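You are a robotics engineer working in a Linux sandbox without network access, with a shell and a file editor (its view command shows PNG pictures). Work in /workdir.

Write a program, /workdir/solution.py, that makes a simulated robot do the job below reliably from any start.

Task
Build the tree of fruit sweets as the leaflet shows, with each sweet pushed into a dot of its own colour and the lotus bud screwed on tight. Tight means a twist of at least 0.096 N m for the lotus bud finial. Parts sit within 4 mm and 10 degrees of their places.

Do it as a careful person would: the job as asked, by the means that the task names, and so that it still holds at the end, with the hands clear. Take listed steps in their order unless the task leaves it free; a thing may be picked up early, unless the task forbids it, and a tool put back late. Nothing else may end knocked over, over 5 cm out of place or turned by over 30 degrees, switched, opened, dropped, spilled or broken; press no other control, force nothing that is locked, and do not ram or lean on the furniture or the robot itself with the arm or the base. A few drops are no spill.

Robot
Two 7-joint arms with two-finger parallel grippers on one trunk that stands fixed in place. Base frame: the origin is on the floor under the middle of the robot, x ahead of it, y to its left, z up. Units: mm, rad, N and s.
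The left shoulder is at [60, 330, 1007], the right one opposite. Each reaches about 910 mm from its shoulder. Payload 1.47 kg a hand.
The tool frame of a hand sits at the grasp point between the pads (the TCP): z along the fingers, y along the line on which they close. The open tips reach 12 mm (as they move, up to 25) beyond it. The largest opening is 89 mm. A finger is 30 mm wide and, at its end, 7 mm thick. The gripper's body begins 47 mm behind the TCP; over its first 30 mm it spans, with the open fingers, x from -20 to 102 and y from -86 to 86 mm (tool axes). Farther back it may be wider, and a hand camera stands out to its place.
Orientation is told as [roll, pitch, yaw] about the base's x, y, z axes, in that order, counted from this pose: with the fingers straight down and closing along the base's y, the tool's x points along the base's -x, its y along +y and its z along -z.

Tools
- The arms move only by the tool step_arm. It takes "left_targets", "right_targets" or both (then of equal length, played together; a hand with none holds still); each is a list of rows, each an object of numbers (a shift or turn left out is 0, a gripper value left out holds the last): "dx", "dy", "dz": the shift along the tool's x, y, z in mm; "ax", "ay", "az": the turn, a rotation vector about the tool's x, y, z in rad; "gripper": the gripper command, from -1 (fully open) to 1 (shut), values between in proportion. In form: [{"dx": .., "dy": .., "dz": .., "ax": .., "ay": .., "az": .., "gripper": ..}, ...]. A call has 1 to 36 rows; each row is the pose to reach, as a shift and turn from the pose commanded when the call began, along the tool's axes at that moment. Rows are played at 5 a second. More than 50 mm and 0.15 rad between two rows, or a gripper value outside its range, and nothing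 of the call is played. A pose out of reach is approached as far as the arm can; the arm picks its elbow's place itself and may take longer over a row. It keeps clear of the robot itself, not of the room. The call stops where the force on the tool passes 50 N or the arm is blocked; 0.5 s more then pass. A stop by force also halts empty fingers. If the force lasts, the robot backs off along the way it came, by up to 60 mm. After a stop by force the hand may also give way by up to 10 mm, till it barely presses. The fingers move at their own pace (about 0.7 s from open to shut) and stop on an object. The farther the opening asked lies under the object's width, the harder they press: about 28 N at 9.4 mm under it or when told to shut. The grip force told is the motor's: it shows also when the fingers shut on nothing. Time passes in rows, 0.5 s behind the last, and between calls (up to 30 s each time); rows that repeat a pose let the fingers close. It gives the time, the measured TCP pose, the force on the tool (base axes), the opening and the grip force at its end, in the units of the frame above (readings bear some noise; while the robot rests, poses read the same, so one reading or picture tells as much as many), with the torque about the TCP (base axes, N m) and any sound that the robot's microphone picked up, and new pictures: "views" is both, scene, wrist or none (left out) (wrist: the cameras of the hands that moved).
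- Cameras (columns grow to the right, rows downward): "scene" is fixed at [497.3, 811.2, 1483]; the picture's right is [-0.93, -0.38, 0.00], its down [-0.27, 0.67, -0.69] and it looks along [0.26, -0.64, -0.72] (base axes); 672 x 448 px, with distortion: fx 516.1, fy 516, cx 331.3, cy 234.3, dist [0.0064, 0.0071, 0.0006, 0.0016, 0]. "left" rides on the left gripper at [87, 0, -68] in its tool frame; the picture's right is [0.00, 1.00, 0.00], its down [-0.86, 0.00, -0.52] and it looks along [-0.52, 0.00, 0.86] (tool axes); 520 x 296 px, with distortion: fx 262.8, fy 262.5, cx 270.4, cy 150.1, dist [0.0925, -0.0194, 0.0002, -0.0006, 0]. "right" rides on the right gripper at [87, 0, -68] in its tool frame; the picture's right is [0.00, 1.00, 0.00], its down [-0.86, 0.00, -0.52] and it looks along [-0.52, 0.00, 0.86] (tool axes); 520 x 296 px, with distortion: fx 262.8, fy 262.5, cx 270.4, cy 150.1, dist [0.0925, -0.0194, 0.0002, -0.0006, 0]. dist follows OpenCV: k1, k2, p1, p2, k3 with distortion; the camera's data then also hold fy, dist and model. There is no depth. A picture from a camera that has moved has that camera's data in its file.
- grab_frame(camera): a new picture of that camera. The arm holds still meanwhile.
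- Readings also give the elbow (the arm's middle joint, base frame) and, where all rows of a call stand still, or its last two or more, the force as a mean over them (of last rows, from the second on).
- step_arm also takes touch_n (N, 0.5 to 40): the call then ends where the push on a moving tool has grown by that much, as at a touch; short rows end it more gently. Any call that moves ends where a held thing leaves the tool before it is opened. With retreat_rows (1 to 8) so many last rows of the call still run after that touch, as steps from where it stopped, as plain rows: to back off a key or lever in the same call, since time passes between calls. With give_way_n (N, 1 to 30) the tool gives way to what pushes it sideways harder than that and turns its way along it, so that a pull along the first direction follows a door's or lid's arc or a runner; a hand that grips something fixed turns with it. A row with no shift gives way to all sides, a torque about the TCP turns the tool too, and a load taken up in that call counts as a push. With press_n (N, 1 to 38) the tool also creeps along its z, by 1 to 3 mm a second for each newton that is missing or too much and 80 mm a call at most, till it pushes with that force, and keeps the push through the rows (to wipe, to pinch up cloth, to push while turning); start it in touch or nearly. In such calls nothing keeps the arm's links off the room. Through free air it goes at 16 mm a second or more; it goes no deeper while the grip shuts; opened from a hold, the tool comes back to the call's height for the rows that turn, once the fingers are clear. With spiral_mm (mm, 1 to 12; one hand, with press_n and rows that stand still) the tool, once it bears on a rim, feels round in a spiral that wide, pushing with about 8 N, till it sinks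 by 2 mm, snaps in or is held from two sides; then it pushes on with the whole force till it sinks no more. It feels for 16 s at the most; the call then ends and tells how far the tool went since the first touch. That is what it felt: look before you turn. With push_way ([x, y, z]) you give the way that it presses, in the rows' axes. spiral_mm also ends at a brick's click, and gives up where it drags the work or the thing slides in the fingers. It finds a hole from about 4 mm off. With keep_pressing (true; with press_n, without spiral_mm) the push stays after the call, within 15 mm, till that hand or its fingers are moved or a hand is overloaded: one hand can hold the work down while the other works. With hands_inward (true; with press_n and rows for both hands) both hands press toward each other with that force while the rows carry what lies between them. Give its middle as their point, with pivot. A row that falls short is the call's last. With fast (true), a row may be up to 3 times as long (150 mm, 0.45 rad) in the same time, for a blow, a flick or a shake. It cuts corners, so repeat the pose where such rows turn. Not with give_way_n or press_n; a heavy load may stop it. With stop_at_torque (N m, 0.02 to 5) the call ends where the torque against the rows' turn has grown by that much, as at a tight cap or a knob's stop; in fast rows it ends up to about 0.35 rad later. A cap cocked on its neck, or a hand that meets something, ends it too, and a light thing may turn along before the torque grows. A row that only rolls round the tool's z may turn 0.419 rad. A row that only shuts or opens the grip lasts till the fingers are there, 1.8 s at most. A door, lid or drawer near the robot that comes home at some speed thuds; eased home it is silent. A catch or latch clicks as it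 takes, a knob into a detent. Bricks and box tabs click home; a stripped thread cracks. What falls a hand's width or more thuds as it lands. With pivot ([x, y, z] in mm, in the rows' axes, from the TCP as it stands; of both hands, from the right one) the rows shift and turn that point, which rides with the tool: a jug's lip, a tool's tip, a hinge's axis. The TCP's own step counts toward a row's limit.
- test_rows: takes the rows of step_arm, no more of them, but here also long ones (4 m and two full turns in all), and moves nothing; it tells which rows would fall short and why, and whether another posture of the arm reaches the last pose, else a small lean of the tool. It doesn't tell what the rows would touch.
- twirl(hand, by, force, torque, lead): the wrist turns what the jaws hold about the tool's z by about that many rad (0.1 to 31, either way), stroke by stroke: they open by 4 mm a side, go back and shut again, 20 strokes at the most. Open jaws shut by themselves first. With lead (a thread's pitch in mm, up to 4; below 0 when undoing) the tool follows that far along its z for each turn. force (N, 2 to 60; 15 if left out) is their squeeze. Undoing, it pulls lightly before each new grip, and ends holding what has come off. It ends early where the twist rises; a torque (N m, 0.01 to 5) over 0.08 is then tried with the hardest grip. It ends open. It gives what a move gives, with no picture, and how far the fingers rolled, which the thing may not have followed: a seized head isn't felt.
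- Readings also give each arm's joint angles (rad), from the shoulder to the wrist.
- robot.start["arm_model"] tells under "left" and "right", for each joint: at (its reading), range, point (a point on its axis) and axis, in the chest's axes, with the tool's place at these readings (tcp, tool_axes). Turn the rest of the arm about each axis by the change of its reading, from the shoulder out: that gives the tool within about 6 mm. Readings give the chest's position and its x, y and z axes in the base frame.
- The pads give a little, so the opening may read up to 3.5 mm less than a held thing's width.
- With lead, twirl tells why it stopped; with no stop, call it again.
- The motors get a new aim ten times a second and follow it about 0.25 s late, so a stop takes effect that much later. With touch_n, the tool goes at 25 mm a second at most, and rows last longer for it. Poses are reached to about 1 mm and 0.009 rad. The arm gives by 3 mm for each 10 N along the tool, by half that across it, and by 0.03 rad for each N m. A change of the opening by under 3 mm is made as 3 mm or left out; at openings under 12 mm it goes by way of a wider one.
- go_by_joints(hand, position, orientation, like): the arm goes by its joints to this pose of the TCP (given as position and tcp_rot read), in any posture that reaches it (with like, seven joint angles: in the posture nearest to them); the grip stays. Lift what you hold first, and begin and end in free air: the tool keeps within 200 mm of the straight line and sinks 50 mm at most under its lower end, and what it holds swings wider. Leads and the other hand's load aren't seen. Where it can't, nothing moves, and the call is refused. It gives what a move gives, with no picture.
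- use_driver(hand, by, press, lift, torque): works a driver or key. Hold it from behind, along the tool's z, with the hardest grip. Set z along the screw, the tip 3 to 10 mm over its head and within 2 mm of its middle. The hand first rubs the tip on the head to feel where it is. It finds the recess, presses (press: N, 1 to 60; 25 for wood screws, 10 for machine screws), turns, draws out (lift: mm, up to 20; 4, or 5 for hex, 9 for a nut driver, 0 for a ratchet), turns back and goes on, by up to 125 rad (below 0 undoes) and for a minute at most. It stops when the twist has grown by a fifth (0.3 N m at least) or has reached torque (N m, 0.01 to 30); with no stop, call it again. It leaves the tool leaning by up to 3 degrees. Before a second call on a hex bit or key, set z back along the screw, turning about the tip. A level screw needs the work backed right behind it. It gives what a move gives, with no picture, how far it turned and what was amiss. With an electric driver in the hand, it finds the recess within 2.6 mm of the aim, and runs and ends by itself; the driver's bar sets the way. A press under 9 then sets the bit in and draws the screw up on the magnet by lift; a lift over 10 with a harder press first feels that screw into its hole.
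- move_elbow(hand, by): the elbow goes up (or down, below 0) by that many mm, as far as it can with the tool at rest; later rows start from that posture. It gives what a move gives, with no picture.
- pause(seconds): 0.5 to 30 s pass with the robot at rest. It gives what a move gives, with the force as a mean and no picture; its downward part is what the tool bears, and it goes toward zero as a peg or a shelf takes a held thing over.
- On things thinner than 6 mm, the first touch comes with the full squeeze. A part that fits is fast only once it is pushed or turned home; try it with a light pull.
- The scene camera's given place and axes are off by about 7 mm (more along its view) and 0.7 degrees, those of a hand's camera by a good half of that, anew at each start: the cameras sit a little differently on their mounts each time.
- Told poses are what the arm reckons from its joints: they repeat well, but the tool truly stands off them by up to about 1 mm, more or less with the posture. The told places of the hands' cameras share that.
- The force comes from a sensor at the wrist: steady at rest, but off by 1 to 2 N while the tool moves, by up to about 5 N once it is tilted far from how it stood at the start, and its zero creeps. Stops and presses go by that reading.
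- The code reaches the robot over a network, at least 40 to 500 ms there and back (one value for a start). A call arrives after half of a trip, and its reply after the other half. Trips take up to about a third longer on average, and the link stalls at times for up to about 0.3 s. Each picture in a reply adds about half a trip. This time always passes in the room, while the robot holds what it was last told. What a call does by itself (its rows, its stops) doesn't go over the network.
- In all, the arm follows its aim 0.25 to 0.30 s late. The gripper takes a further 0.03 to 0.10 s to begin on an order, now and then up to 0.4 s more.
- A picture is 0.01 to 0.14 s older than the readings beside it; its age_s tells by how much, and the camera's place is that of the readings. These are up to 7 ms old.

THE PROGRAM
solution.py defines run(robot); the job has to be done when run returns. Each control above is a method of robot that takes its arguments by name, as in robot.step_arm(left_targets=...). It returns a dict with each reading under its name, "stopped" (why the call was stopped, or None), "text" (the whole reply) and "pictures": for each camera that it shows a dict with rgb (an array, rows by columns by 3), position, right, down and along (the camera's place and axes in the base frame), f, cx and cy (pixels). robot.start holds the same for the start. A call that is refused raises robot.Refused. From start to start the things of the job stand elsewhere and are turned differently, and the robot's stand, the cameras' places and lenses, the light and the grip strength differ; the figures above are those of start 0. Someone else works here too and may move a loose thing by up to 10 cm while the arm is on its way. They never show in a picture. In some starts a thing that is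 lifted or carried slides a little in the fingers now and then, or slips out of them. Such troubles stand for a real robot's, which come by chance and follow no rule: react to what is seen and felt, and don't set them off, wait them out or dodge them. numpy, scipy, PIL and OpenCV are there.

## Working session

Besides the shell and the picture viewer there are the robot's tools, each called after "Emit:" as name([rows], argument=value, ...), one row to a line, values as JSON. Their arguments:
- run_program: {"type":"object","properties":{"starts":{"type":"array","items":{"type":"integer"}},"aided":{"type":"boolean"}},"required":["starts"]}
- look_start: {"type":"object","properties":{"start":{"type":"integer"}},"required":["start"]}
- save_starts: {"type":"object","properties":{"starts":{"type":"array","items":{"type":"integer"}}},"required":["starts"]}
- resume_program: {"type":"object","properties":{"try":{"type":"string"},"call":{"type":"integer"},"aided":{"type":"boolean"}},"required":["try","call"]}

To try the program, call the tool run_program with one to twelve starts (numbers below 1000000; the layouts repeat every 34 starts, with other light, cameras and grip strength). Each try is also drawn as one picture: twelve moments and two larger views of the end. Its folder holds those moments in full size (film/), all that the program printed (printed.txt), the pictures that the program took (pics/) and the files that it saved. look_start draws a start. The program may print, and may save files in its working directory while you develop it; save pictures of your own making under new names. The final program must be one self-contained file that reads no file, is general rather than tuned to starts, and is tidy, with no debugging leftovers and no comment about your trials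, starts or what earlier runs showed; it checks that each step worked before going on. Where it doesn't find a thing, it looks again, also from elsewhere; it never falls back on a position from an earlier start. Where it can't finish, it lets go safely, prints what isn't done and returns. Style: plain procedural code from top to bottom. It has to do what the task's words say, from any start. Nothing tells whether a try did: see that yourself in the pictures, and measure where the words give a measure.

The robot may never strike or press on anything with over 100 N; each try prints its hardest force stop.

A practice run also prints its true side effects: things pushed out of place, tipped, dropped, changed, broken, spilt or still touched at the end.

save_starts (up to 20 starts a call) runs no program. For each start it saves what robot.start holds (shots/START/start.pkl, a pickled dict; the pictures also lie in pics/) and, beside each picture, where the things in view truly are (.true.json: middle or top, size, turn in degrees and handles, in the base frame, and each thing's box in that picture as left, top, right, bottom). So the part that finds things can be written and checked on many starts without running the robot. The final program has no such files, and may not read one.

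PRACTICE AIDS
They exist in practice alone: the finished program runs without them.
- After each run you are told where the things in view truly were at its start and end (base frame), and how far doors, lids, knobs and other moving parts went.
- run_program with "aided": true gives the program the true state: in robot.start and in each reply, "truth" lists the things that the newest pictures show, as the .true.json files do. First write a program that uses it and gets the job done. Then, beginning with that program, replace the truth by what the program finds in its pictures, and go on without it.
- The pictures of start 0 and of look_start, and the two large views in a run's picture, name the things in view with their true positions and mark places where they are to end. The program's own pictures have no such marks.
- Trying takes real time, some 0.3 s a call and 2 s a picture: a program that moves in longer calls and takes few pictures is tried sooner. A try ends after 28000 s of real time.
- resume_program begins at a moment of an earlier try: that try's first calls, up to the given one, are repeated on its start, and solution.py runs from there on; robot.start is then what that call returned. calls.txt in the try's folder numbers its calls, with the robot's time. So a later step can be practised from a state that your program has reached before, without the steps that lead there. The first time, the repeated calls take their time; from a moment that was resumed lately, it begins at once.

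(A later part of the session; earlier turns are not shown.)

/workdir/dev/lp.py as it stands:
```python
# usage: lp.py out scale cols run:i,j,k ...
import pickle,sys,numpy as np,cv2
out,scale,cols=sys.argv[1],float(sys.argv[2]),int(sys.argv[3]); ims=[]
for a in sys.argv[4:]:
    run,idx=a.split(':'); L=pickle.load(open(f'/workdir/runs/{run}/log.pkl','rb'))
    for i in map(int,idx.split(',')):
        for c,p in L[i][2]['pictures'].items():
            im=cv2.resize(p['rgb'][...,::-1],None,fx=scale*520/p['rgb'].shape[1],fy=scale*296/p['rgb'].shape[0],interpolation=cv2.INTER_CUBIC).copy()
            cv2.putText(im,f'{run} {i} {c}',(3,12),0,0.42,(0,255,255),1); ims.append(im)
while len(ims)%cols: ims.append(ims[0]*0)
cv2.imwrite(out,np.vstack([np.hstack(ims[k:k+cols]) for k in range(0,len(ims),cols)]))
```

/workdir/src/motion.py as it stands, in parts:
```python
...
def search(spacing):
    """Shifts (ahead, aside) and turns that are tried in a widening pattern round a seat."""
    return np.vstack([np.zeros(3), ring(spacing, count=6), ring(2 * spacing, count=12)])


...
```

```bash
cd /workdir; n=$(grep -n "planted False purple" runs/016_start106/dev.txt | cut -d: -f1); sed -n "$((n-32)),$((n))p" runs/016_start106/dev.txt | cut -c1-175;  n=$(grep -n -m1 "settle False" runs/016_start111/dev.txt | cut -d: -f1); sed -n "$((n-8)),$((n))p" runs/016_start111/dev.txt | cut -c1-175
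```

```text
> plant ('medium tier', 3) real 1629
  #275 551.0 r 4 [ 569.7 -243.4  789.8] [   0.2    0.  -170.4] F [-0.3, 0.9, 0.3] T 0.0 w 24.8 26.7  
  #276 556.3 r 23 [555.2 -36.3 869.3] [  -0.2    0.2 -150.8] F [-0.4, 0.9, 0.5] T -0.01 w 24.8 26.8  
  #277 560.3 r 17 [548.   79.3 934.7] [   0.    -0.1 -139.9] F [-0.1, 1.0, 0.5] T 0.0 w 24.8 26.2  
  #278 look right [mangosteen sweet [549.0, 81.0, 913.0] yaw -54.0 tilt 0 foot 893.0]
> measured_in medium tier real 1661
  = True [592.3 107.4 832. ] 3.3 err [ 0.3 -0.6] 0.3 foot 832.0
> settle real 1661
  #279 561.9 r 4 [548.3  78.2 898.2] [   0.    -0.1 -139.9] F [-0.2, 0.7, 0.4] T -0.01 w 24.8 27.0  
  #280 564.1 r 13 [547.4  78.5 886.1] [  -0.1   -0.2 -139.9] F [-1.2, 0.8, 1.0] T 0.0 w 24.8 26.6 touch stopped in row 8 (right hand): the force on the tool changed by as much
  #281 565.3 r 3 [548.5  79.  892.1] [   0.     0.2 -139.9] F [-0.4, 0.7, 0.5] T -0.01 w 24.8 26.2  
  #282 566.3 r 2 [552.2  80.7 892.1] [   0.     0.1 -139.9] F [-0.3, 0.8, 0.3] T -0.01 w 24.8 27.7  
  #283 568.1 r 11 [551.7  81.2 885.7] [   0.     0.1 -140.1] F [-0.3, 0.7, 2.1] T -0.01 w 24.8 26.7 touch stopped in row 6 (right hand): the force on the tool changed by as mu
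  #284 569.3 r 3 [552.1  81.2 892. ] [   0.     0.  -140.1] F [-0.4, 0.8, 0.3] T -0.01 w 24.8 26.6  
  #285 570.3 r 2 [547.9  82.7 891.8] [   0.     0.  -140.1] F [-0.2, 0.4, 0.5] T -0.01 w 24.8 26.6  
  #286 572.4 r 11 [547.3  83.1 881. ] [   0.     0.  -140.1] F [-0.3, 0.8, 1.8] T 0.01 w 24.8 27.7 touch stopped in row 8 (right hand): the force on the tool changed by as muc
  #287 573.4 r 2 [548.2  82.7 883. ] [  -0.1    0.1 -140.1] F [-0.5, 0.8, 1.7] T 0.0 w 24.8 26.8  
  #288 574.8 r 7 [547.9  82.6 881.3] [   0.     0.  -140.1] F [-0.7, 0.3, 2.0] T 0.0 w 24.8 26.5 touch stopped in row 4 (right hand): the force on the tool changed by as much 
  #289 575.8 r 2 [547.9  82.6 882.9] [   0.     0.1 -140.1] F [0.0, 0.8, 1.5] T 0.0 w 24.8 27.5  
  #290 577.1 r 7 [547.1  82.5 880.8] [   0.     0.  -140.1] F [-0.4, 0.5, 1.7] T -0.01 w 24.8 26.8 touch stopped in row 4 (right hand): the force on the tool changed by as muc
  = settle True purple right tilt 0
  #291 578.1 r 1 [548.2  83.1 880.6] [   0.     0.  -140.1] F [-0.4, 0.9, 0.6] T -0.01 w 35.3 0.1   heard: thud
  #292 579.5 r 4 [548.   83.  941.1] [   0.     0.1 -140.1] F [-0.3, 0.9, 0.9] T -0.01 w 35.3 0.0   heard: thud
  #293 look right [mangosteen sweet [248.0, -108.0, 18.0] yaw 46.0 tilt 133 foot -8.0]
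  #294 583.8 r 17 [ 461.8 -530.2 1048.1] [   0.     0.  -140.1] F [-0.2, 0.9, 0.7] T -0.01 w 35.3 0.1  
  #295 585.9 r 0 [ 460.  -529.7 1047.2] [  0.    0.  153.2] F [-0.3, 0.7, 0.8] T -0.01 w 35.3 0.0  
  #296 589.5 l 11 [ 529.8   88.7 1047.3] [  0.1  25.7 152.6] F [-0.9, 0.2, -1.2] T 0.03 w 88.8 0.0  
  #297 look left [mangosteen sweet [243.0, -108.0, 18.0] yaw 58.0 tilt 133 foot -7.0]
  #298 593.5 l 12 [ 581.5  114.3 1043.1] [   0.     5.8 -132.9] F [0.0, -0.1, -0.6] T 0.0 w 88.8 0.1  
  #299 look left [mangosteen sweet [243.0, -108.0, 18.0] yaw 58.0 tilt 133 foot -7.0]
  #300 598.4 l 21 [ 538.6   29.9 1043. ] [-0.3  5.6 78.4] F [-0.2, -0.6, -0.6] T 0.0 w 88.8 0.0  
  #301 look left [mangosteen sweet [243.0, -108.0, 18.0] yaw 58.0 tilt 133 foot -7.0]
  = planted False purple
  #253 478.6 r 23 [573.4  75.4 846.4] [   0.     4.7 -142.6] F [0.4, 1.3, 0.4] T 0.03 w 22.0 27.6  
  #254 482.2 r 15 [568.  141.5 935. ] [   0.1    4.5 -137.4] F [0.7, 1.2, 0.6] T 0.02 w 22.0 27.9  
  #255 look right [orange sweet [567.0, 141.0, 911.0] yaw -65.0 tilt 1 foot 892.0]
> measured_in medium tier real 1343
  = True [586.3 192.4 832. ] -20.0 err [-0.7  0.4] 0.0 foot 832.0
> settle real 1343
  #256 483.7 r 4 [568.5 143.4 899.3] [   0.1    4.6 -136.9] F [0.9, 1.7, 0.3] T 0.02 w 22.0 27.9  
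  #257 486.9 r 13 [568.8 142.3 871. ] [   0.1    4.5 -136.9] F [-0.3, -1.0, 2.4] T 0.03 w 22.0 27.6 touch 
  = settle False orange right tilt 5
```

```bash
cd /workdir; cat > dev/st.py <<'E'
# settle statistics from dev.txt
import sys,re,glob,collections
C=collections.Counter()
for f in sorted(glob.glob(f'runs/{sys.argv[1]}*/dev.txt')):
    T=open(f).read().split('\n')
    for i,l in enumerate(T):
        if l.startswith('> settle'):
            j=next((k for k in range(i,len(T)) if T[k].startswith('  = settle')),None)
            if j is None: continue
            rows=[x for x in T[i+1:j] if 'touch' in x]
            z=[float(re.search(r'\[\s*(\S+)\s+(\S+)\s+(\S+?)\s*\]',x).group(3)) for x in rows]
            z0=float(re.search(r'\[\s*(\S+)\s+(\S+)\s+(\S+?)\s*\]',T[i+1]).group(3))
            kind=T[j].split()[3]; depth={'bud':6,'large':13,'medium':13,'small':13}.get(kind,14)
            sh=[round(a-(z0-depth-10),1) for a in z]; F=[re.search(r'F (\[.*?\])',x).group(1) for x in rows]
            C[kind,len(z)>1]+=1
            if len(z)>1 or len(sys.argv)>2 and kind in sys.argv[2:]: print(f.split('/')[1][4:],T[i+1].split()[0],T[j][11:],sh[:9],*F[:3])
print(sorted(C.items()))
E
python dev/st.py 016 bud small; python dev/lp.py /tmp/a.png 1.1 2 016_start109:318 016_start108:$(grep -A12 "^> screw_bud" runs/016_start108/dev.txt | grep look | tail -1 | sed 's/.*#\([0-9]*\).*/\1/')
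```

```text
start101 #285 True small tier left tilt 0 [0.0] [-2.1, 1.2, 7.5]
start101 #350 True bud left tilt 0 [-0.1] [0.8, -0.2, 0.7]
start102 #114 True yellow left tilt 0 [14.1, 15.9, 0.9] [-0.1, 0.0, 0.3] [-0.3, -0.1, 0.7] [-0.5, -0.2, 0.5]
start102 #266 True small tier left tilt 0 [-0.5] [-2.7, 1.1, 8.2]
start102 #331 True bud left tilt 0 [-0.4] [0.0, -0.3, 0.8]
start103 #259 True small tier left tilt 0 [0.4] [-2.6, 1.2, 7.4]
start103 #333 True bud left tilt 0 [0.0] [-0.2, 0.5, -0.2]
start105 #245 True small tier left tilt 0 [9.1, 0.5] [-0.4, 1.1, 0.0] [-1.0, 2.4, 7.4]
start105 #291 True pink right tilt 9 [7.8, 8.2, 8.1, 8.4, 8.6, 8.3, 8.3, 8.0, 8.1] [0.3, 0.1, 1.5] [0.0, 0.0, 1.4] [0.1, 0.2, 1.0]
start105 #411 True bud left tilt 0 [-0.7] [0.2, 0.0, -0.1]
start106 #279 True purple right tilt 0 [11.9, 11.5, 6.8, 7.1, 6.6] [-1.2, 0.8, 1.0] [-0.3, 0.7, 2.1] [-0.3, 0.8, 1.8]
start108 #33 True large tier left tilt 14 [7.5, -0.1] [0.2, 0.5, -2.9] [-3.5, 4.0, 5.7]
start108 #251 True small tier left tilt 0 [0.8] [-3.1, 1.0, 7.8]
start108 #323 True bud left tilt 0 [1.8] [-0.2, -0.3, 0.2]
start109 #254 True small tier left tilt 0 [-0.5] [-2.2, 1.7, 7.6]
start109 #319 False bud left tilt 0 [14.3, 14.5, 14.4, 14.1, 14.0, 14.1, 14.2, 14.8, 14.5] [0.1, -0.3, 0.5] [0.1, 1.0, 0.4] [-0.1, -0.6, -0.1]
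start110 #269 True small tier left tilt 0 [0.7] [-2.7, 1.2, 7.1]
start110 #329 True bud left tilt 0 [-0.8] [-1.6, 0.8, 5.3]
start111 #302 True small tier left tilt 0 [0.4] [-2.4, 0.3, 6.8]
start111 #371 True bud left tilt 0 [-0.3] [0.4, 0.3, 1.0]
[(('bud', False), 7), (('bud', True), 1), (('large', False), 11), (('large', True), 1), (('medium', False), 12), (('orange', False), 33), (('pink', False), 23), (('pink', True), 1), (('purple', False), 35), (('purple', True), 1), (('red', False), 36), (('small', False), 7), (('small', True), 1), (('yellow', False), 35), (('yellow', True), 1)]
```

View /tmp/a.png

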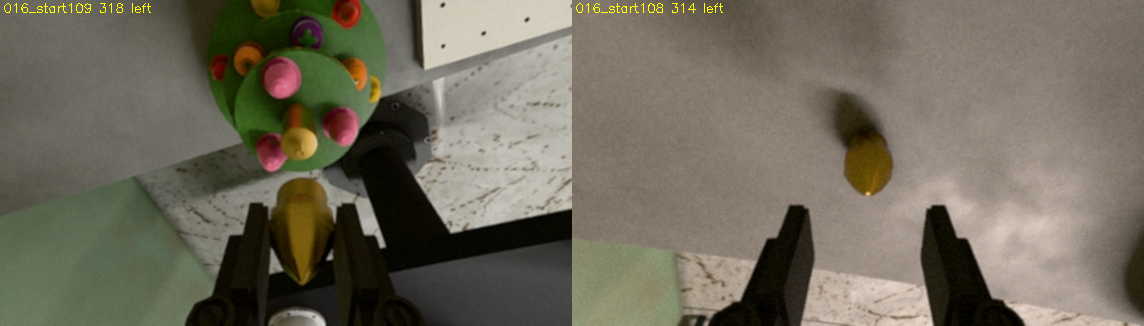

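```bash
cd /workdir; grep -n -B14 -A3 "#291 " runs/016_start105/dev.txt | cut -c1-150; n=$(grep -n "#291 " runs/016_start105/dev.txt | cut -d: -f1); tail -n +$n runs/016_start105/dev.txt | grep -m1 -B6 -A6 "= settle" | cut -c1-150; grep -B12 -A9 "#114 " runs/016_start102/dev.txt | cut -c1-150
```

```text
428-  #283 look right
429-> measured_in block real 1787
430-  = True [ 607.7 -111.2  720. ] 4.4 err None
431-  #284 616.7 r 3 [ 655.2 -152.   809.9] [   0.     9.1 -163.3] F [0.2, 0.1, 0.7] T -0.01 w 32.7 0.0  
432-  #285 619.3 r 9 [ 655.5 -151.6  771.5] [   0.     9.1 -163.3] F [0.2, 0.1, 0.4] T 0.0 w 32.7 0.1 touch 
433-  #286 620.7 r 1 [ 655.2 -151.7  771.1] [   0.     9.1 -162.8] F [0.3, 0.0, 0.6] T 0.0 w 22.0 26.1  
434-> plant ('small tier', 2) real 1799
435-  #287 622.4 r 4 [ 655.7 -151.4  791.9] [   0.     9.1 -162.8] F [0.1, 0.2, 0.1] T -0.02 w 22.0 25.9  
436-  #288 628.0 r 23 [602.3  48.4 928.4] [   0.1    9.4 -132.9] F [-0.3, 0.6, 0.4] T -0.03 w 21.3 25.6  
437-  #289 632.1 r 16 [584.9 114.9 996.2] [   0.1    9.  -122.4] F [0.1, 0.4, 0.3] T -0.01 w 21.3 25.5  
438-  #290 look right
439-> measured_in small tier real 1838
440-  = True [600.3 144.7 892. ] 3.7 err [0.3 0.7] -0.3 foot 892.0
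441-> settle real 1838
442:  #291 634.3 r 4 [585.  114.8 960.1] [   0.1    9.  -122.4] F [0.2, 0.2, 0.4] T -0.01 w 21.3 25.7  
443-  #292 637.1 r 13 [585.9 115.2 943.9] [  -0.3    9.4 -122.5] F [0.3, 0.1, 1.5] T -0.01 w 21.3 25.7 touch stopped in row 10 (right hand): the force
444-  #293 638.4 r 2 [585.3 113.9 945. ] [   0.1    9.1 -122.4] F [0.2, 0.4, 0.3] T -0.01 w 21.3 26.3  
445-  #294 640.1 r 7 [585.4 115.2 944.3] [   0.2    9.3 -122.4] F [0.0, 0.0, 1.4] T -0.01 w 21.3 25.9 touch stopped in row 5 (right hand): the force o
  #387 780.3 r 2 [577.4 111.  954.6] [   0.2    8.9 -122.3] F [0.6, 1.0, 0.5] T -0.01 w 21.3 26.0  
  #388 782.8 r 11 [578.2 111.3 943.4] [   0.2    9.1 -122.3] F [1.6, 1.7, 0.7] T 0.0 w 21.3 25.9 touch stopped in row 8 (right hand): the force on the
  #389 784.1 r 2 [577.9 110.2 944.8] [  -0.2    9.3 -122.8] F [1.0, 0.9, 0.0] T -0.01 w 21.3 25.8  
  #390 785.8 r 7 [578.3 110.8 943.3] [   0.     9.6 -122.9] F [0.7, 0.5, 1.1] T -0.01 w 21.3 26.1 touch stopped in row 5 (right hand): the force on th
  #391 787.0 r 2 [578.2 110.6 944.5] [   0.1    8.7 -122.5] F [1.4, 1.7, 0.0] T 0.0 w 21.3 26.0  
  #392 788.7 r 7 [578.7 111.1 943.2] [   0.1    8.7 -122.5] F [1.6, 1.4, 0.5] T 0.0 w 21.3 26.1 touch stopped in row 4 (right hand): the force on the 
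  = settle True pink right tilt 9
  #393 790.0 r 1 [578.4 110.2 943.1] [   0.1    8.8 -122.5] F [0.5, 0.0, 0.2] T -0.01 w 31.9 0.0  
  #394 791.6 r 4 [ 577.8  109.8 1003. ] [  -0.4    8.8 -122.6] F [0.3, 0.0, 0.3] T -0.01 w 31.9 0.0  
  #395 look right
  #396 796.7 r 18 [ 462.2 -530.9 1048.4] [   0.     0.1 -122.1] F [0.2, 0.1, 0.4] T -0.01 w 31.9 0.1  
  #397 799.3 r 0 [ 459.8 -529.9 1047. ] [ -0.2   0.  153.4] F [0.5, 0.1, 0.0] T -0.02 w 31.9 0.0  
  #398 802.5 l 11 [ 565.8  122.  1107.8] [  0.1  25.8 157.6] F [0.4, 0.5, -0.6] T -0.04 w 88.5 0.0  
  = True [624.9 -61.6 720. ] 1.4 err [ 0.8 -0.2]
  #107 233.3 l 3 [579.9 -18.8 806.9] [  0.    0.  103.2] F [0.0, -0.2, 0.3] T 0.01 w 32.4 0.1  
  #108 236.0 l 9 [580.  -18.2 769.6] [  0.    0.  103.2] F [-0.3, -0.1, 0.4] T 0.01 w 32.4 0.0 touch 
  #109 237.6 l 1 [580.1 -18.2 769.9] [  0.    0.  103.2] F [0.0, 0.0, 0.5] T 0.01 w 19.5 27.2  
> plant ('large tier', 2) real 600
  #110 239.3 l 4 [580.  -18.9 789.6] [  0.    0.  103.2] F [-0.3, 0.0, 0.1] T 0.01 w 19.5 28.2  
  #111 245.0 l 23 [554.3 255.4 879.3] [  0.1   0.1 171.3] F [0.0, -0.1, 0.4] T 0.0 w 19.5 28.0  
  #112 246.6 l 3 [554.9 254.  873.9] [  0.1   0.  171.2] F [-0.2, -0.1, 0.2] T 0.02 w 19.5 27.6  
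  #113 look left [mango sweet [555.0, 253.0, 856.0] yaw -22.0 tilt 3 foot 832.0]
> measured_in large tier real 633
  = True [610.7 194.9 772. ] 13.3 err [ 1.7 -0.1] -0.7 foot 772.0
> settle real 633
  #114 249.0 l 4 [554.4 254.5 837.8] [ -0.1   0.3 171.6] F [-0.1, -0.2, 0.2] T 0.0 w 19.5 27.8  
  #115 251.4 l 13 [554.9 254.7 827.9] [ -0.1   0.3 171.6] F [-0.1, 0.0, 0.3] T 0.0 w 19.5 28.5 touch stopped in row 7 (left hand): the force on the to
  #116 252.7 l 2 [555.1 254.8 831.8] [  0.1  -0.1 171.1] F [0.1, -0.2, 0.1] T 0.01 w 19.5 28.3  
  #117 254.1 l 2 [558.7 253.8 832.5] [  0.1  -0.1 171.1] F [0.0, -0.2, 0.3] T 0.01 w 19.5 27.7  
  #118 255.9 l 11 [558.8 253.7 829.7] [  0.1  -0.1 171.1] F [-0.3, -0.1, 0.7] T 0.01 w 19.5 28.3 touch stopped in row 4 (left hand): the force on the 
  #119 257.3 l 2 [558.4 253.7 834. ] [  0.1  -0.1 171.1] F [0.1, -0.2, 0.0] T 0.02 w 19.2 28.3  
  #120 258.7 l 2 [556.9 257.9 833.7] [ -0.6   0.1 171.6] F [0.0, -0.2, 0.3] T 0.01 w 19.2 27.7  
  #121 261.6 l 11 [556.4 258.2 814.7] [  0.1  -0.1 171.6] F [-0.5, -0.2, 0.5] T -0.01 w 19.2 27.2 touch stopped in row 10 (left hand): the force on th
  = settle True yellow left tilt 0
  #122 263.2 l 1 [557.2 258.4 814.8] [  0.1  -0.1 171.6] F [0.0, -0.1, 0.4] T 0.0 w 32.1 0.1  
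```

```bash
cd /workdir; for s in 100 101 104 106 107 111; do echo "=== $s"; n=$(grep -n -m1 "^> recover" runs/016_start$s/dev.txt | cut -d: -f1); tail -n +$n runs/016_start$s/dev.txt | awk '/look/{t=$0} /= fit/{sub(/.*look [a-z]*/,"",t); print $0, "TRUE", t} /= plan |= settle False|= recovered|= planted False|^Not|out of reach/{print} /= recovered/{exit}' | cut -c1-200 | sed 's/cpu [0-9.]*//; s/sweet //'; done
```

```text
=== 100
  = fit purple 0.58 near [654. 344. 731.] foot [659.4 348.8 726.5] way 179 lean 62  TRUE  [mangosteen [656.0, 349.0, 730.0] yaw -116.0 tilt 62 foot 705.0]
  = plan cost 2.6  left pick -1 tilt 34 put -84 tilt -28 bite 4.3 hold [-3.   0.  20.6] open 35.6 to ('medium tier', 3) [577.9 100.6 847. ]
  = recovered purple
=== 101
  = fit purple 0.66 near [726. 260. 731.] foot [711.4 262.9 732.1] way -13 lean 90  TRUE  [mangosteen [716.0, 261.0, 733.0] yaw -100.0 tilt 90 foot 716.0]
  = plan cost 0.3  left pick -13 tilt -6 put -33 tilt 84 bite 8.5 hold [-3.5  0.  16.4] open 35.6 to ('medium tier', 1) [594.8 173.8 847. ]
  = recovered purple
=== 104
  = fit purple 0.72 near [726. 248. 731.] foot [727.1 241.7 741. ] way -138 lean 180  TRUE 
  = plan cost inf  False
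Not done: no hand can get at the fallen mangosteen. Missing from the tree: small tier, the tightened bud and 7 sweets.
=== 106
  = fit orange 0.59 near [522. 308. 731.] foot [508.9 305.5 726.3] way 47 lean 62  TRUE  [orange [513.0, 307.0, 732.0] yaw 142.0 tilt 90 foot 720.0]
  = plan cost 0.2  left pick 47 tilt 6 put -22 tilt 68 bite 9.1 hold [-6.   0.  15.8] open 35 to ('medium tier', 2) [544.5 131.7 847. ]
  = settle False orange left tilt 68
  = planted False orange
  = fit orange 0.64 near [678. 254. 731.] foot [661.9 258.3 731.4] way -4 lean 90  TRUE  [orange [667.0, 258.0, 732.0] yaw 87.0 tilt 90 foot 717.0]
  = plan cost 0.0  left pick -4 tilt -6 put -22 tilt 84 bite 8.1 hold [-4.   0.  16.8] open 35 to ('medium tier', 2) [545.2 131.5 847. ]
  = recovered orange
=== 107
  = fit purple 0.34 near [720. 296. 731.] foot [715.7 295.8 739.8] way 134 lean 134  TRUE 
  = fit purple 0.32 near [726. 266. 731.] foot [715.  291.5 739.8] way 128 lean 134  TRUE 
Not done: the mangosteen has fallen out of sight. Missing from the tree: small tier, the tightened bud and 7 sweets.
=== 111
  = fit orange 0.58 near [ 702. -226.  731.] foot [ 702.7 -233.2  726.3] way 167 lean 62  TRUE  [orange [699.0, -233.0, 729.0] yaw -109.0 tilt 62 foot 707.0]
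  = plan cost 1.1  right pick -13 tilt 52 put -77 tilt -10 bite 7.3 hold [-8.   0.  17.7] open 35 to ('medium tier', 4) [568.8 141.9 847. ]
  = recovered orange
```

```bash
cd /workdir && wc -l src/*.py && cat src/job.py
```

```text
  295 src/find.py
  457 src/job.py
  227 src/motion.py
  226 src/plan.py
  137 src/vision.py
 1342 total
from motion import *
#--
LEVELS = {name: TABLE + PLATE_HEIGHT + POST * index for index, name in enumerate(TIERS)}
GOOD_MATCH = 0.6
STUD, THREAD_TURNS, TIGHT = POST + 6.7, 6.0, 0.15


def name_of(kind):
    return SWEETS[kind].name if kind in SWEETS else kind


def spot_thing(job, view, name):
    """Score and rough pose of a thing anywhere in a view."""
    pattern, turns = pattern_of(job, name)
    known = job.things.get(name, np.array([0, 0, TABLE, 0]))
    allowed = None
    if name == 'bud':
        prints = footprints(job, ['bud'])
        allowed = lambda grid: np.float32(room_at(grid, prints) > 8)
    score, pose = best_match(view, pattern, known[2], turns, allowed)
    if pose is not None and name != 'block':
        pose[3] = known[3] + (wrap(pose[3] - known[3], THIRD) if name in TIERS else 0)
    return score, pose


def note_pose(job, name, pose):
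    """Takes a thing's new pose; the parts of the tree move together."""
    old = job.things[name].copy()
    for part in job.tree if name in job.tree else [name]:
        job.things[part] = job.things[part] + (pose - old) * [1, 1, 0, 1]


def view_of(job, hand, target, turn, tilt, span=300.0):
    """A view of a place from a hand that stands well above it, turned so far from the way in which its arm points."""
    heading = bearing(hand, target) + turn
    stop = within_reach(hand, target[:3] - attitude(heading, tilt) @ (CAMERA_PLACE + span * CAMERA_AXIS), heading, tilt)
    for attempt in range(2):
        stop = within_reach(hand, *raised(stop, max(0, safe_height(job, stop, 30) - stop[0][2])))
    if job.holding:
        haul(job, stop)
    else:
        travel(job, hand, stop, 89)
    return look(job, hand)


def views_round(job, place, span=300.0):
    """New views, one after the other: three of a place from different sides, then of the whole table."""
    hand = job.holding.hand if job.holding else HANDS[int(place[1] < 0)]
    inward = np.sign(-SHOULDERS[hand][1])
    for turn, tilt in ((0.0, 0.45), (-1.3 * inward, 0.1), (1.3 * inward, 0.1)):
        yield view_of(job, hand, place, turn, tilt, span)
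    yield look(job, 'scene')
    for y in (550, 300, 50, -200):
        if not job.holding:
            yield view_of(job, HANDS[y < 0], np.array([700.0, y, TABLE]), 0.0, 0.5, 420)


def close_views(job, hand, place):
    """The hand's present view, and then up to three more of a place."""
    return itertools.chain([look(job, hand)], itertools.islice(views_round(job, place), 3))


def locate(job, name):
    """Finds a thing that is not seen where it was thought to be, and measures it."""
    for view in views_round(job, job.things[name]):
        if view.fixed:
            score, pose = spot_thing(job, view, name)
            if score < GOOD_MATCH:
                continue
            note_pose(job, name, pose)
            view = next(views_round(job, pose))
        if measured_in(job, view, name):
            return
    raise Stuck(f'the {name} is nowhere to be seen')


def measured_in(job, view, name):
    """Takes a thing's exact pose from a view; False if it is not clearly seen there."""
    pose, clear = measure(job, view, name, job.things[name])
    if not clear:
        score, rough = spot_thing(job, view, name)
        if score > GOOD_MATCH:
            pose, clear = measure(job, view, name, rough)
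    if clear:
        note_pose(job, name, pose)
    return clear


def unmoved(job, name, old):
    return distance(job.things[name], old) < 10 and abs(wrap(job.things[name][3] - old[3])) < 0.1


def survey(job):
    """Finds every part and tells the sweets by their colours."""
    views = [view_from(job, name, picture) for name, picture in job.robot.start['pictures'].items()]
    for hand in HANDS:
        park(job, hand)
    for name in ('pedestal', *TIERS, 'block', 'bud'):
        found, fresh = [(*spot_thing(job, view, name), view) for view in views], views_round(job, np.array([700.0, 200.0, TABLE]))
        while max(score for score, _, _ in found) < GOOD_MATCH:
            views.append(next(fresh, None))
            if views[-1] is None:
                raise Stuck(f'the {name} is nowhere to be seen')
            found.append((*spot_thing(job, views[-1], name), views[-1]))
        job.things[name] = max(found, key=lambda match: match[0] + 0.15 * (not match[2].fixed))[1]
    job.layout = footprints(job)
    for view in itertools.chain(views, views_round(job, job.things['block'])):
        score, pose = spot_thing(job, view, 'block')
        votes = sweet_colours(view, pose)
        ranked = np.sort(votes)
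        if (np.bincount(votes.argmax(1), minlength=len(SWEETS)) == 3).all() and (ranked[:, -1] > 0.12 + 1.3 * ranked[:, -2]).all():
            job.things['block'] = pose
            job.sweets = {('block', index): list(SWEETS)[kind] for index, kind in enumerate(votes.argmax(1))}
            return
    raise Stuck('the sweets in the block cannot be told apart')


def calibrate(job, hand):
    """Finds how a hand's camera sits on its mount by turning the hand over the large tier's dots."""
    name = 'large tier'
    for attempt in range(3):
        centre = job.things[name][:3]
        position = within_reach(hand, centre + 150 * UP - 25 * heading_vector(bearing(hand, centre)), 0.0, 0.0)[0]
        pictures = []
        for turn in (2.4, 1.2, 0.0, -1.2):
            travel(job, hand, (position, bearing(hand, position) - turn * np.sign(SHOULDERS[hand][1]), 0.0), 89)
            pictures.append(look(job, hand).picture)
        seen = []
        for picture, part in itertools.product(pictures, TIERS):
            view = view_from(job, hand, picture)
            score, pose = spot_thing(job, view, part)
            if score > 0.3 and distance(pose, job.things[part]) < 45:
                pose = measure(job, view, part, pose)[0]
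                seen += [(picture, part, point, pixel) for point, pixel in sightings(job, view, part, pose, 4)]
        parts = sorted({part for _, part, _, _ in seen})

        def unpack(x):
            return x[:6] * [5, 5, 5, 0.008, 0.008, 0.008], {
                part: job.things[part] + np.insert(x[6 + 3 * k:9 + 3 * k], 2, 0) * [40, 40, 0, 0.5] for k, part in enumerate(parts)}

        def errors(x):
            mount, poses = unpack(x)
            views = {id(picture): camera(picture, mount) for picture in pictures}
            return np.r_[np.ravel([project(views[id(picture)], place(point, poses[part])) - pixel
                                   for picture, part, point, pixel in seen]), 0.4 * x]

        fit = least_squares(errors, np.zeros(6 + 3 * len(parts)), loss='soft_l1', f_scale=0.6)
        good = np.hypot(*fit.fun[:2 * len(seen)].reshape(-1, 2).T) < 2
        if len({id(mark[0]) for mark, fits in zip(seen, good) if fits}) >= 3 and good.sum() >= 9 and good.mean() > 0.85:
            job.mounts[hand], poses = unpack(fit.x)
            for part, pose in poses.items():
                note_pose(job, part, pose)
            return
        locate(job, name)
    raise Stuck(f'the {hand} camera cannot be calibrated')


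def approach(job, name, make_plan):
    """Brings the open hand over a thing, planning anew whenever it turns out to stand elsewhere."""
    checked = False
    for attempt in range(6):
        plan, old = make_plan(), job.things[name].copy()
        if plan.cost < np.inf:
            hover(job, plan, position_of(job, plan.hole) if name == 'block' else old)
            plan.view = look(job, plan.hand)
            seen = measured_in(job, plan.view, name)
            if (seen or checked) and unmoved(job, name, old):
                return plan
            if seen:
                continue
        elif checked:
            break
        locate(job, name)
        checked = True
    raise Stuck(f'no hand can get at the {name}')


def plan_part(job, hands, name, target, **limits):
    return plan_move(hands, name, job.things[name], target, solids(job, [name]), **limits)


def confirmed(job, hand, name, pose, leeway):
    """Whether a part is seen where it has just been put; only then its place is noted."""
    job.things[name] = pose.copy()
    if any(measured_in(job, view, name) for view in close_views(job, hand, pose)) and distance(job.things[name], pose) < leeway:
        return True
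    del job.things[name]
    return False


def deliver(job, plan, seat_of, depth, touch, tries):
    """Carries the held thing to its seat on the tree and lowers it home; the hand ends empty either way."""
    top, old = job.tree[-1], job.things[job.tree[-1]].copy()
    arrived = haul(job, raised(tool_at(plan, seat_of(), plan.put), plan.hover))
    if arrived and plan.kind not in TIERS and plan.tilt < 1:
        seen = measured_in(job, look(job, plan.hand), top)
        if not seen:
            locate(job, top)
        if not (seen and unmoved(job, top, old)):
            arrived = haul(job, raised(tool_at(plan, seat_of(), plan.put), plan.hover))
    home = arrived and settle(job, plan, seat_of(), depth, touch, tries)
    if job.holding and not home:
        put_away(job)
    else:
        let_go(job, plan)
    return home


def plant(job, plan, dot):
    """Pushes the held sweet into a dot; it counts once it is felt to go home and seen to hide the hole."""
    if (deliver(job, plan, lambda: position_of(job, dot), PIN, 6, search(4.3))
            and any(hole_hidden(job, view, dot, plan.kind) for view in close_views(job, plan.hand, position_of(job, dot)))):
        job.sweets[dot] = plan.kind
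    return dot in job.sweets


def free_dots(job, name, colours=SWEETS):
    return [(name, index) for index, colour in enumerate(TIERS[name].dots) if colour in colours and (name, index) not in job.sweets]


def stray_views(job, kind, near):
    """One after the other, the places that show a thing's colour where nothing known does, each with three close views."""
    places = resting_places(job, 6)
    for view in views_round(job, near):
        for name in [*job.tree[1:][-1:], 'block']:
            if not view.fixed and well_in_view(view, job.things[name][:3], 50):
                measured_in(job, view, name)
        strays = stray_map(job, view, kind)
        for attempt in range(2):
            shown = sample(strays, project(view, places)[None])[0]
            if shown.max() < 0.4:
                break
            spot = places[(np.minimum(shown, 0.8) - 0.001 * np.linalg.norm(places - view.origin, axis=1)).argmax()]
            yield spot, list(itertools.islice(views_round(job, spot, 190 + 1.6 * radius_of(kind)), 3))
            places = places[np.linalg.norm(project(view, places) - project(view, spot), axis=1) > 25]


def find_fallen(job, kind, near, dots):
    """Foot point and turn of a thing that has fallen; None, and its place noted, if it stands on the table or in a hole."""
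    holes = dots + [('block', index) for index in range(len(HOLES)) if ('block', index) not in job.sweets and kind in SWEETS]
    for spot, views in stray_views(job, kind, near):
        score, foot, turn = fit_loose(job, views, kind, spot)
        ahead, _, axis = turn.as_matrix().T
        upright, clear = axis[2] > 0.99, score > (0.6 if kind in TIERS else 0.41)
        if clear and upright and kind not in SWEETS and foot[2] < TABLE + 7:
            job.things[kind] = np.array([*foot[:2], TABLE, np.arctan2(ahead[1], ahead[0]) * (kind in TIERS)])
            return None
        if clear and not (upright and kind in SWEETS):
            return foot, turn
        for hole in holes:
            if (np.linalg.norm(foot + 11 * (axis - UP) - position_of(job, hole)) < 9
                    and sum(hole_hidden(job, view, hole, kind) for view in views) >= 2):
                job.sweets[hole] = kind
                return None
    raise Stuck(f'the {name_of(kind)} has fallen out of sight')


def recover(job, plan):
    """Finds a thing that has slipped or would not go home, and stands it up: a part on the table, a sweet in a dot."""
    kind = plan.kind
    dots, near = free_dots(job, job.tree[-1], [kind]) if kind in SWEETS else [], aim_of(job, plan.hand)[0]
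    for attempt in range(7):
        fallen = find_fallen(job, kind, np.r_[near[:2], TABLE], dots)
        if not fallen:
            return
        if dots:
            locate(job, job.tree[-1])
        plan = plan_fallen(job, kind, *fallen, dots)
        if plan.cost == np.inf:
            raise Stuck(f'no hand can get at the fallen {name_of(kind)}')
        hover(job, plan, plan.source)
        if take(job, plan, plan.source):
            if not plan.dot:
                set_down(job, plan, plan.target)
            elif plant(job, plan, plan.dot):
                return park(job, job.working)
        near = aim_of(job, plan.hand)[0]
    raise Stuck(f'the fallen {name_of(kind)} cannot be stood up')


def move_aside(job, name, site):
    """Stands the small tier or the bud out of the way of the pedestal and of the tree."""
    way = [(*point[:2], PLATE_RADIUS) for point in np.linspace(site, job.things['pedestal'][:3], 8)] + [(*site[:2], 100)]
    berth = free_place(job, 'left', job.things[name], radius_of(name), np.vstack([footprints(job, [name]), way]))
    plan = approach(job, name, lambda: plan_part(job, ['left'], name, berth))
    if take(job, plan, job.things[name]):
        pose = job.things.pop(name)
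        set_down(job, plan, berth)
        if not confirmed(job, 'left', name, np.r_[berth, pose[3] + plan.put - plan.pick], np.inf):
            recover(job, plan)


def approach_peg(job, site):
    """Brings the open hand over the pedestal's peg, square to one of its sides."""
    def make_plan():
        sides = job.things['pedestal'][3] + np.pi / 6 + np.arange(-6, 7) * np.pi / 3
        return plan_part(job, ['left'], 'pedestal', site, picks=sides, turns=np.zeros(1))

    for attempt in range(4):
        plan = approach(job, 'pedestal', make_plan)
        pose = job.things['pedestal']
        turn, clear = peg_turn(plan.view, pose)
        if clear < 0.25:
            turn, clear = peg_turn(view_of(job, 'left', pose[:3] + PLATE_HEIGHT * UP, attempt - 1.0, 0.3, 200), pose)
        change = wrap(turn - pose[3], THIRD) * (clear > 0.25)
        pose[3] += change
        if clear > 0.25 and abs(change) < 0.12:
            plan.pick += change
            hover(job, plan, pose)
            return plan
    raise Stuck("the pedestal's peg cannot be made out")


def stand_pedestal(job):
    """Step 1: the pedestal is slid to where both arms can work on it."""
    job.tree = []
    for attempt in range(8):
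        site = choose_site(job)
        in_the_way = [name for name, need in BERTHS.items() if distance(site, job.things[name]) < need - 10]
        if in_the_way and attempt < 5:
            move_aside(job, in_the_way[0], site)
            continue
        plan = approach_peg(job, site)
        pose = job.things['pedestal']
        if distance(pose, site) < 14:
            job.tree = ['pedestal']
            return
        if take(job, plan, pose):
            way = pose[:3], choose_route(job, plan, pose[:3], site), site
            go(job, 'left', *[tool_at(plan, np.r_[foot[:2], TABLE + 2], plan.pick) for foot in way], step=12)
            pose[:2] = (aim_of(job, 'left')[0] - tool_at(plan, np.zeros(3), plan.pick)[0])[:2]
            let_go(job, plan)
    raise Stuck('the pedestal does not get to its place')


def stack_tier(job, name):
    """Steps 2, 4 and 6: a tier goes onto the three-sided peg at the top of the tree."""
    below = job.tree[-1]
    tries = np.insert(search(2), 7, [(0, 0, 0.1), (0, 0, -0.1)], 0)

    def seat_of():
        return np.r_[job.things[below][:2], LEVELS[name]]

    def make_plan():
        turns = wrap(job.things[below][3] - job.things[name][3], THIRD) + np.arange(-3, 4) * THIRD
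        return plan_part(job, ['left'] if below == 'pedestal' else HANDS, name, seat_of(), turns=turns)

    for attempt in range(6):
        plan = approach(job, name, make_plan)
        if not take(job, plan, job.things[name]):
            continue
        turn = job.things.pop(name)[3] - plan.pick
        plan.put += wrap(job.things[below][3] - turn - plan.put, THIRD)
        if deliver(job, plan, seat_of, PEG, 14, tries) and confirmed(job, plan.hand, name, np.r_[seat_of(), turn + plan.put], 9):
            job.tree.append(name)
            return
        recover(job, plan)
        if below == 'pedestal':
            stand_pedestal(job)
        else:
            locate(job, below)
    raise Stuck(f'the {name} does not go onto its peg')


def plan_sweet(job, dot):
    """The best way to bring any sweet of the dot's colour to it."""
    colour, plans = TIERS[dot[0]].dots[dot[1]], []
    for hole in [spot for spot, its in job.sweets.items() if its == colour and spot[0] == 'block']:
        plans.append(plan_move(HANDS, colour, position_of(job, hole), position_of(job, dot), solids(job, [hole])))
        plans[-1].hole = hole
    return min(plans, key=lambda plan: plan.cost)


def fill_tier(job, name):
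    """Steps 3, 5 and 7: a sweet goes into each dot of its colour, last into those that are easiest to get at."""
    for attempt in range(len(TIERS[name].dots) + 8):
        dots = free_dots(job, name)
        if not dots:
            return
        dot = max(dots, key=lambda dot: distance(position_of(job, dot), SHOULDERS['right']))
        plan = approach(job, 'block', lambda: plan_sweet(job, dot))
        if take(job, plan, position_of(job, plan.hole)):
            del job.sweets[plan.hole]
            if not plant(job, plan, dot):
                recover(job, plan)
    raise Stuck(f'the sweets do not go into the {name}')


def tighten(job, plan, seat):
    """Turns the bud on the stud until it is tight at the end of its thread; False if it does not stand there."""
    heading, turns = bearing('left', seat), 0.0
    travel(job, 'left', (seat + 57 * UP, heading, 0.0), plan.opening)
    go(job, 'left', (seat + 27 * UP, heading, 0.0), step=10)
    grip(job, 'left', 0)
    if abs(opening_of(job, 'left') - plan.width) > 4:
        let_go(job, plan)
        return False
    by = 2 * np.pi
    for attempt in range(16):
        go(job, 'left', (seat + (27 - np.clip(turns, 0, THREAD_TURNS)) * UP, heading, 0.0), step=10, opening=42)
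        job.reply = job.robot.twirl(hand='left', by=by, force=20, torque=TIGHT, lead=1.0 if by > 0 else -1.0)
        take_bearings(job, 'left')
        turns += np.sign(by) * abs(job.reply['fingers rolled']) / (2 * np.pi)
        stiff = by > 0 and 'torque asked for' in str(job.reply['stopped'])
        if stiff and turns > THREAD_TURNS - 1.5:
            let_go(job, plan)
            return True
        by = -np.pi if stiff else 2 * np.pi
    let_go(job, plan)
    raise Stuck('the bud does not get tight')


def screw_bud(job):
    """Step 8: the bud goes onto the stud and is turned tight."""
    def seat_of():
        return job.things['small tier'][:3] + STUD * UP

    for attempt in range(6):
        plan = approach(job, 'bud', lambda: plan_part(job, ['left'], 'bud', seat_of()))
        if not take(job, plan, job.things['bud']):
            continue
        del job.things['bud']
        if deliver(job, plan, seat_of, 6, 6, search(2)):
            job.things['bud'] = np.r_[seat_of(), 0]
            if tighten(job, plan, seat_of()):
                return
            del job.things['bud']
        recover(job, plan)
    raise Stuck('the bud does not go onto its stud')


def run(robot):
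    job = SimpleNamespace(robot=robot, reply=robot.start, things={}, sweets={}, tree=[], aims={}, holding=None, working=None,
                          mounts={name: np.zeros(6) for name in robot.start['pictures']},
                          whites={name: table_white(picture) for name, picture in robot.start['pictures'].items()})
    for hand in HANDS:
        take_bearings(job, hand)
    try:
        survey(job)
        calibrate(job, 'left')
        stand_pedestal(job)
        for name in TIERS:
            stack_tier(job, name)
            if name == 'large tier':
                calibrate(job, 'right')
            fill_tier(job, name)
        screw_bud(job)
        print('Done: the tree is built and the bud is tight.')
    except (Stuck, robot.Refused) as trouble:
        missing = [name for name in TIERS if name not in job.tree] + ['the tightened bud']
        print(f'Not done: {trouble}. Missing from the tree: {", ".join(missing)} and',
              sum(len(free_dots(job, name)) for name in TIERS), 'sweets.')
    with contextlib.suppress(robot.Refused):
        if job.holding:
            put_away(job)
        if job.working:
            park(job, job.working)
```

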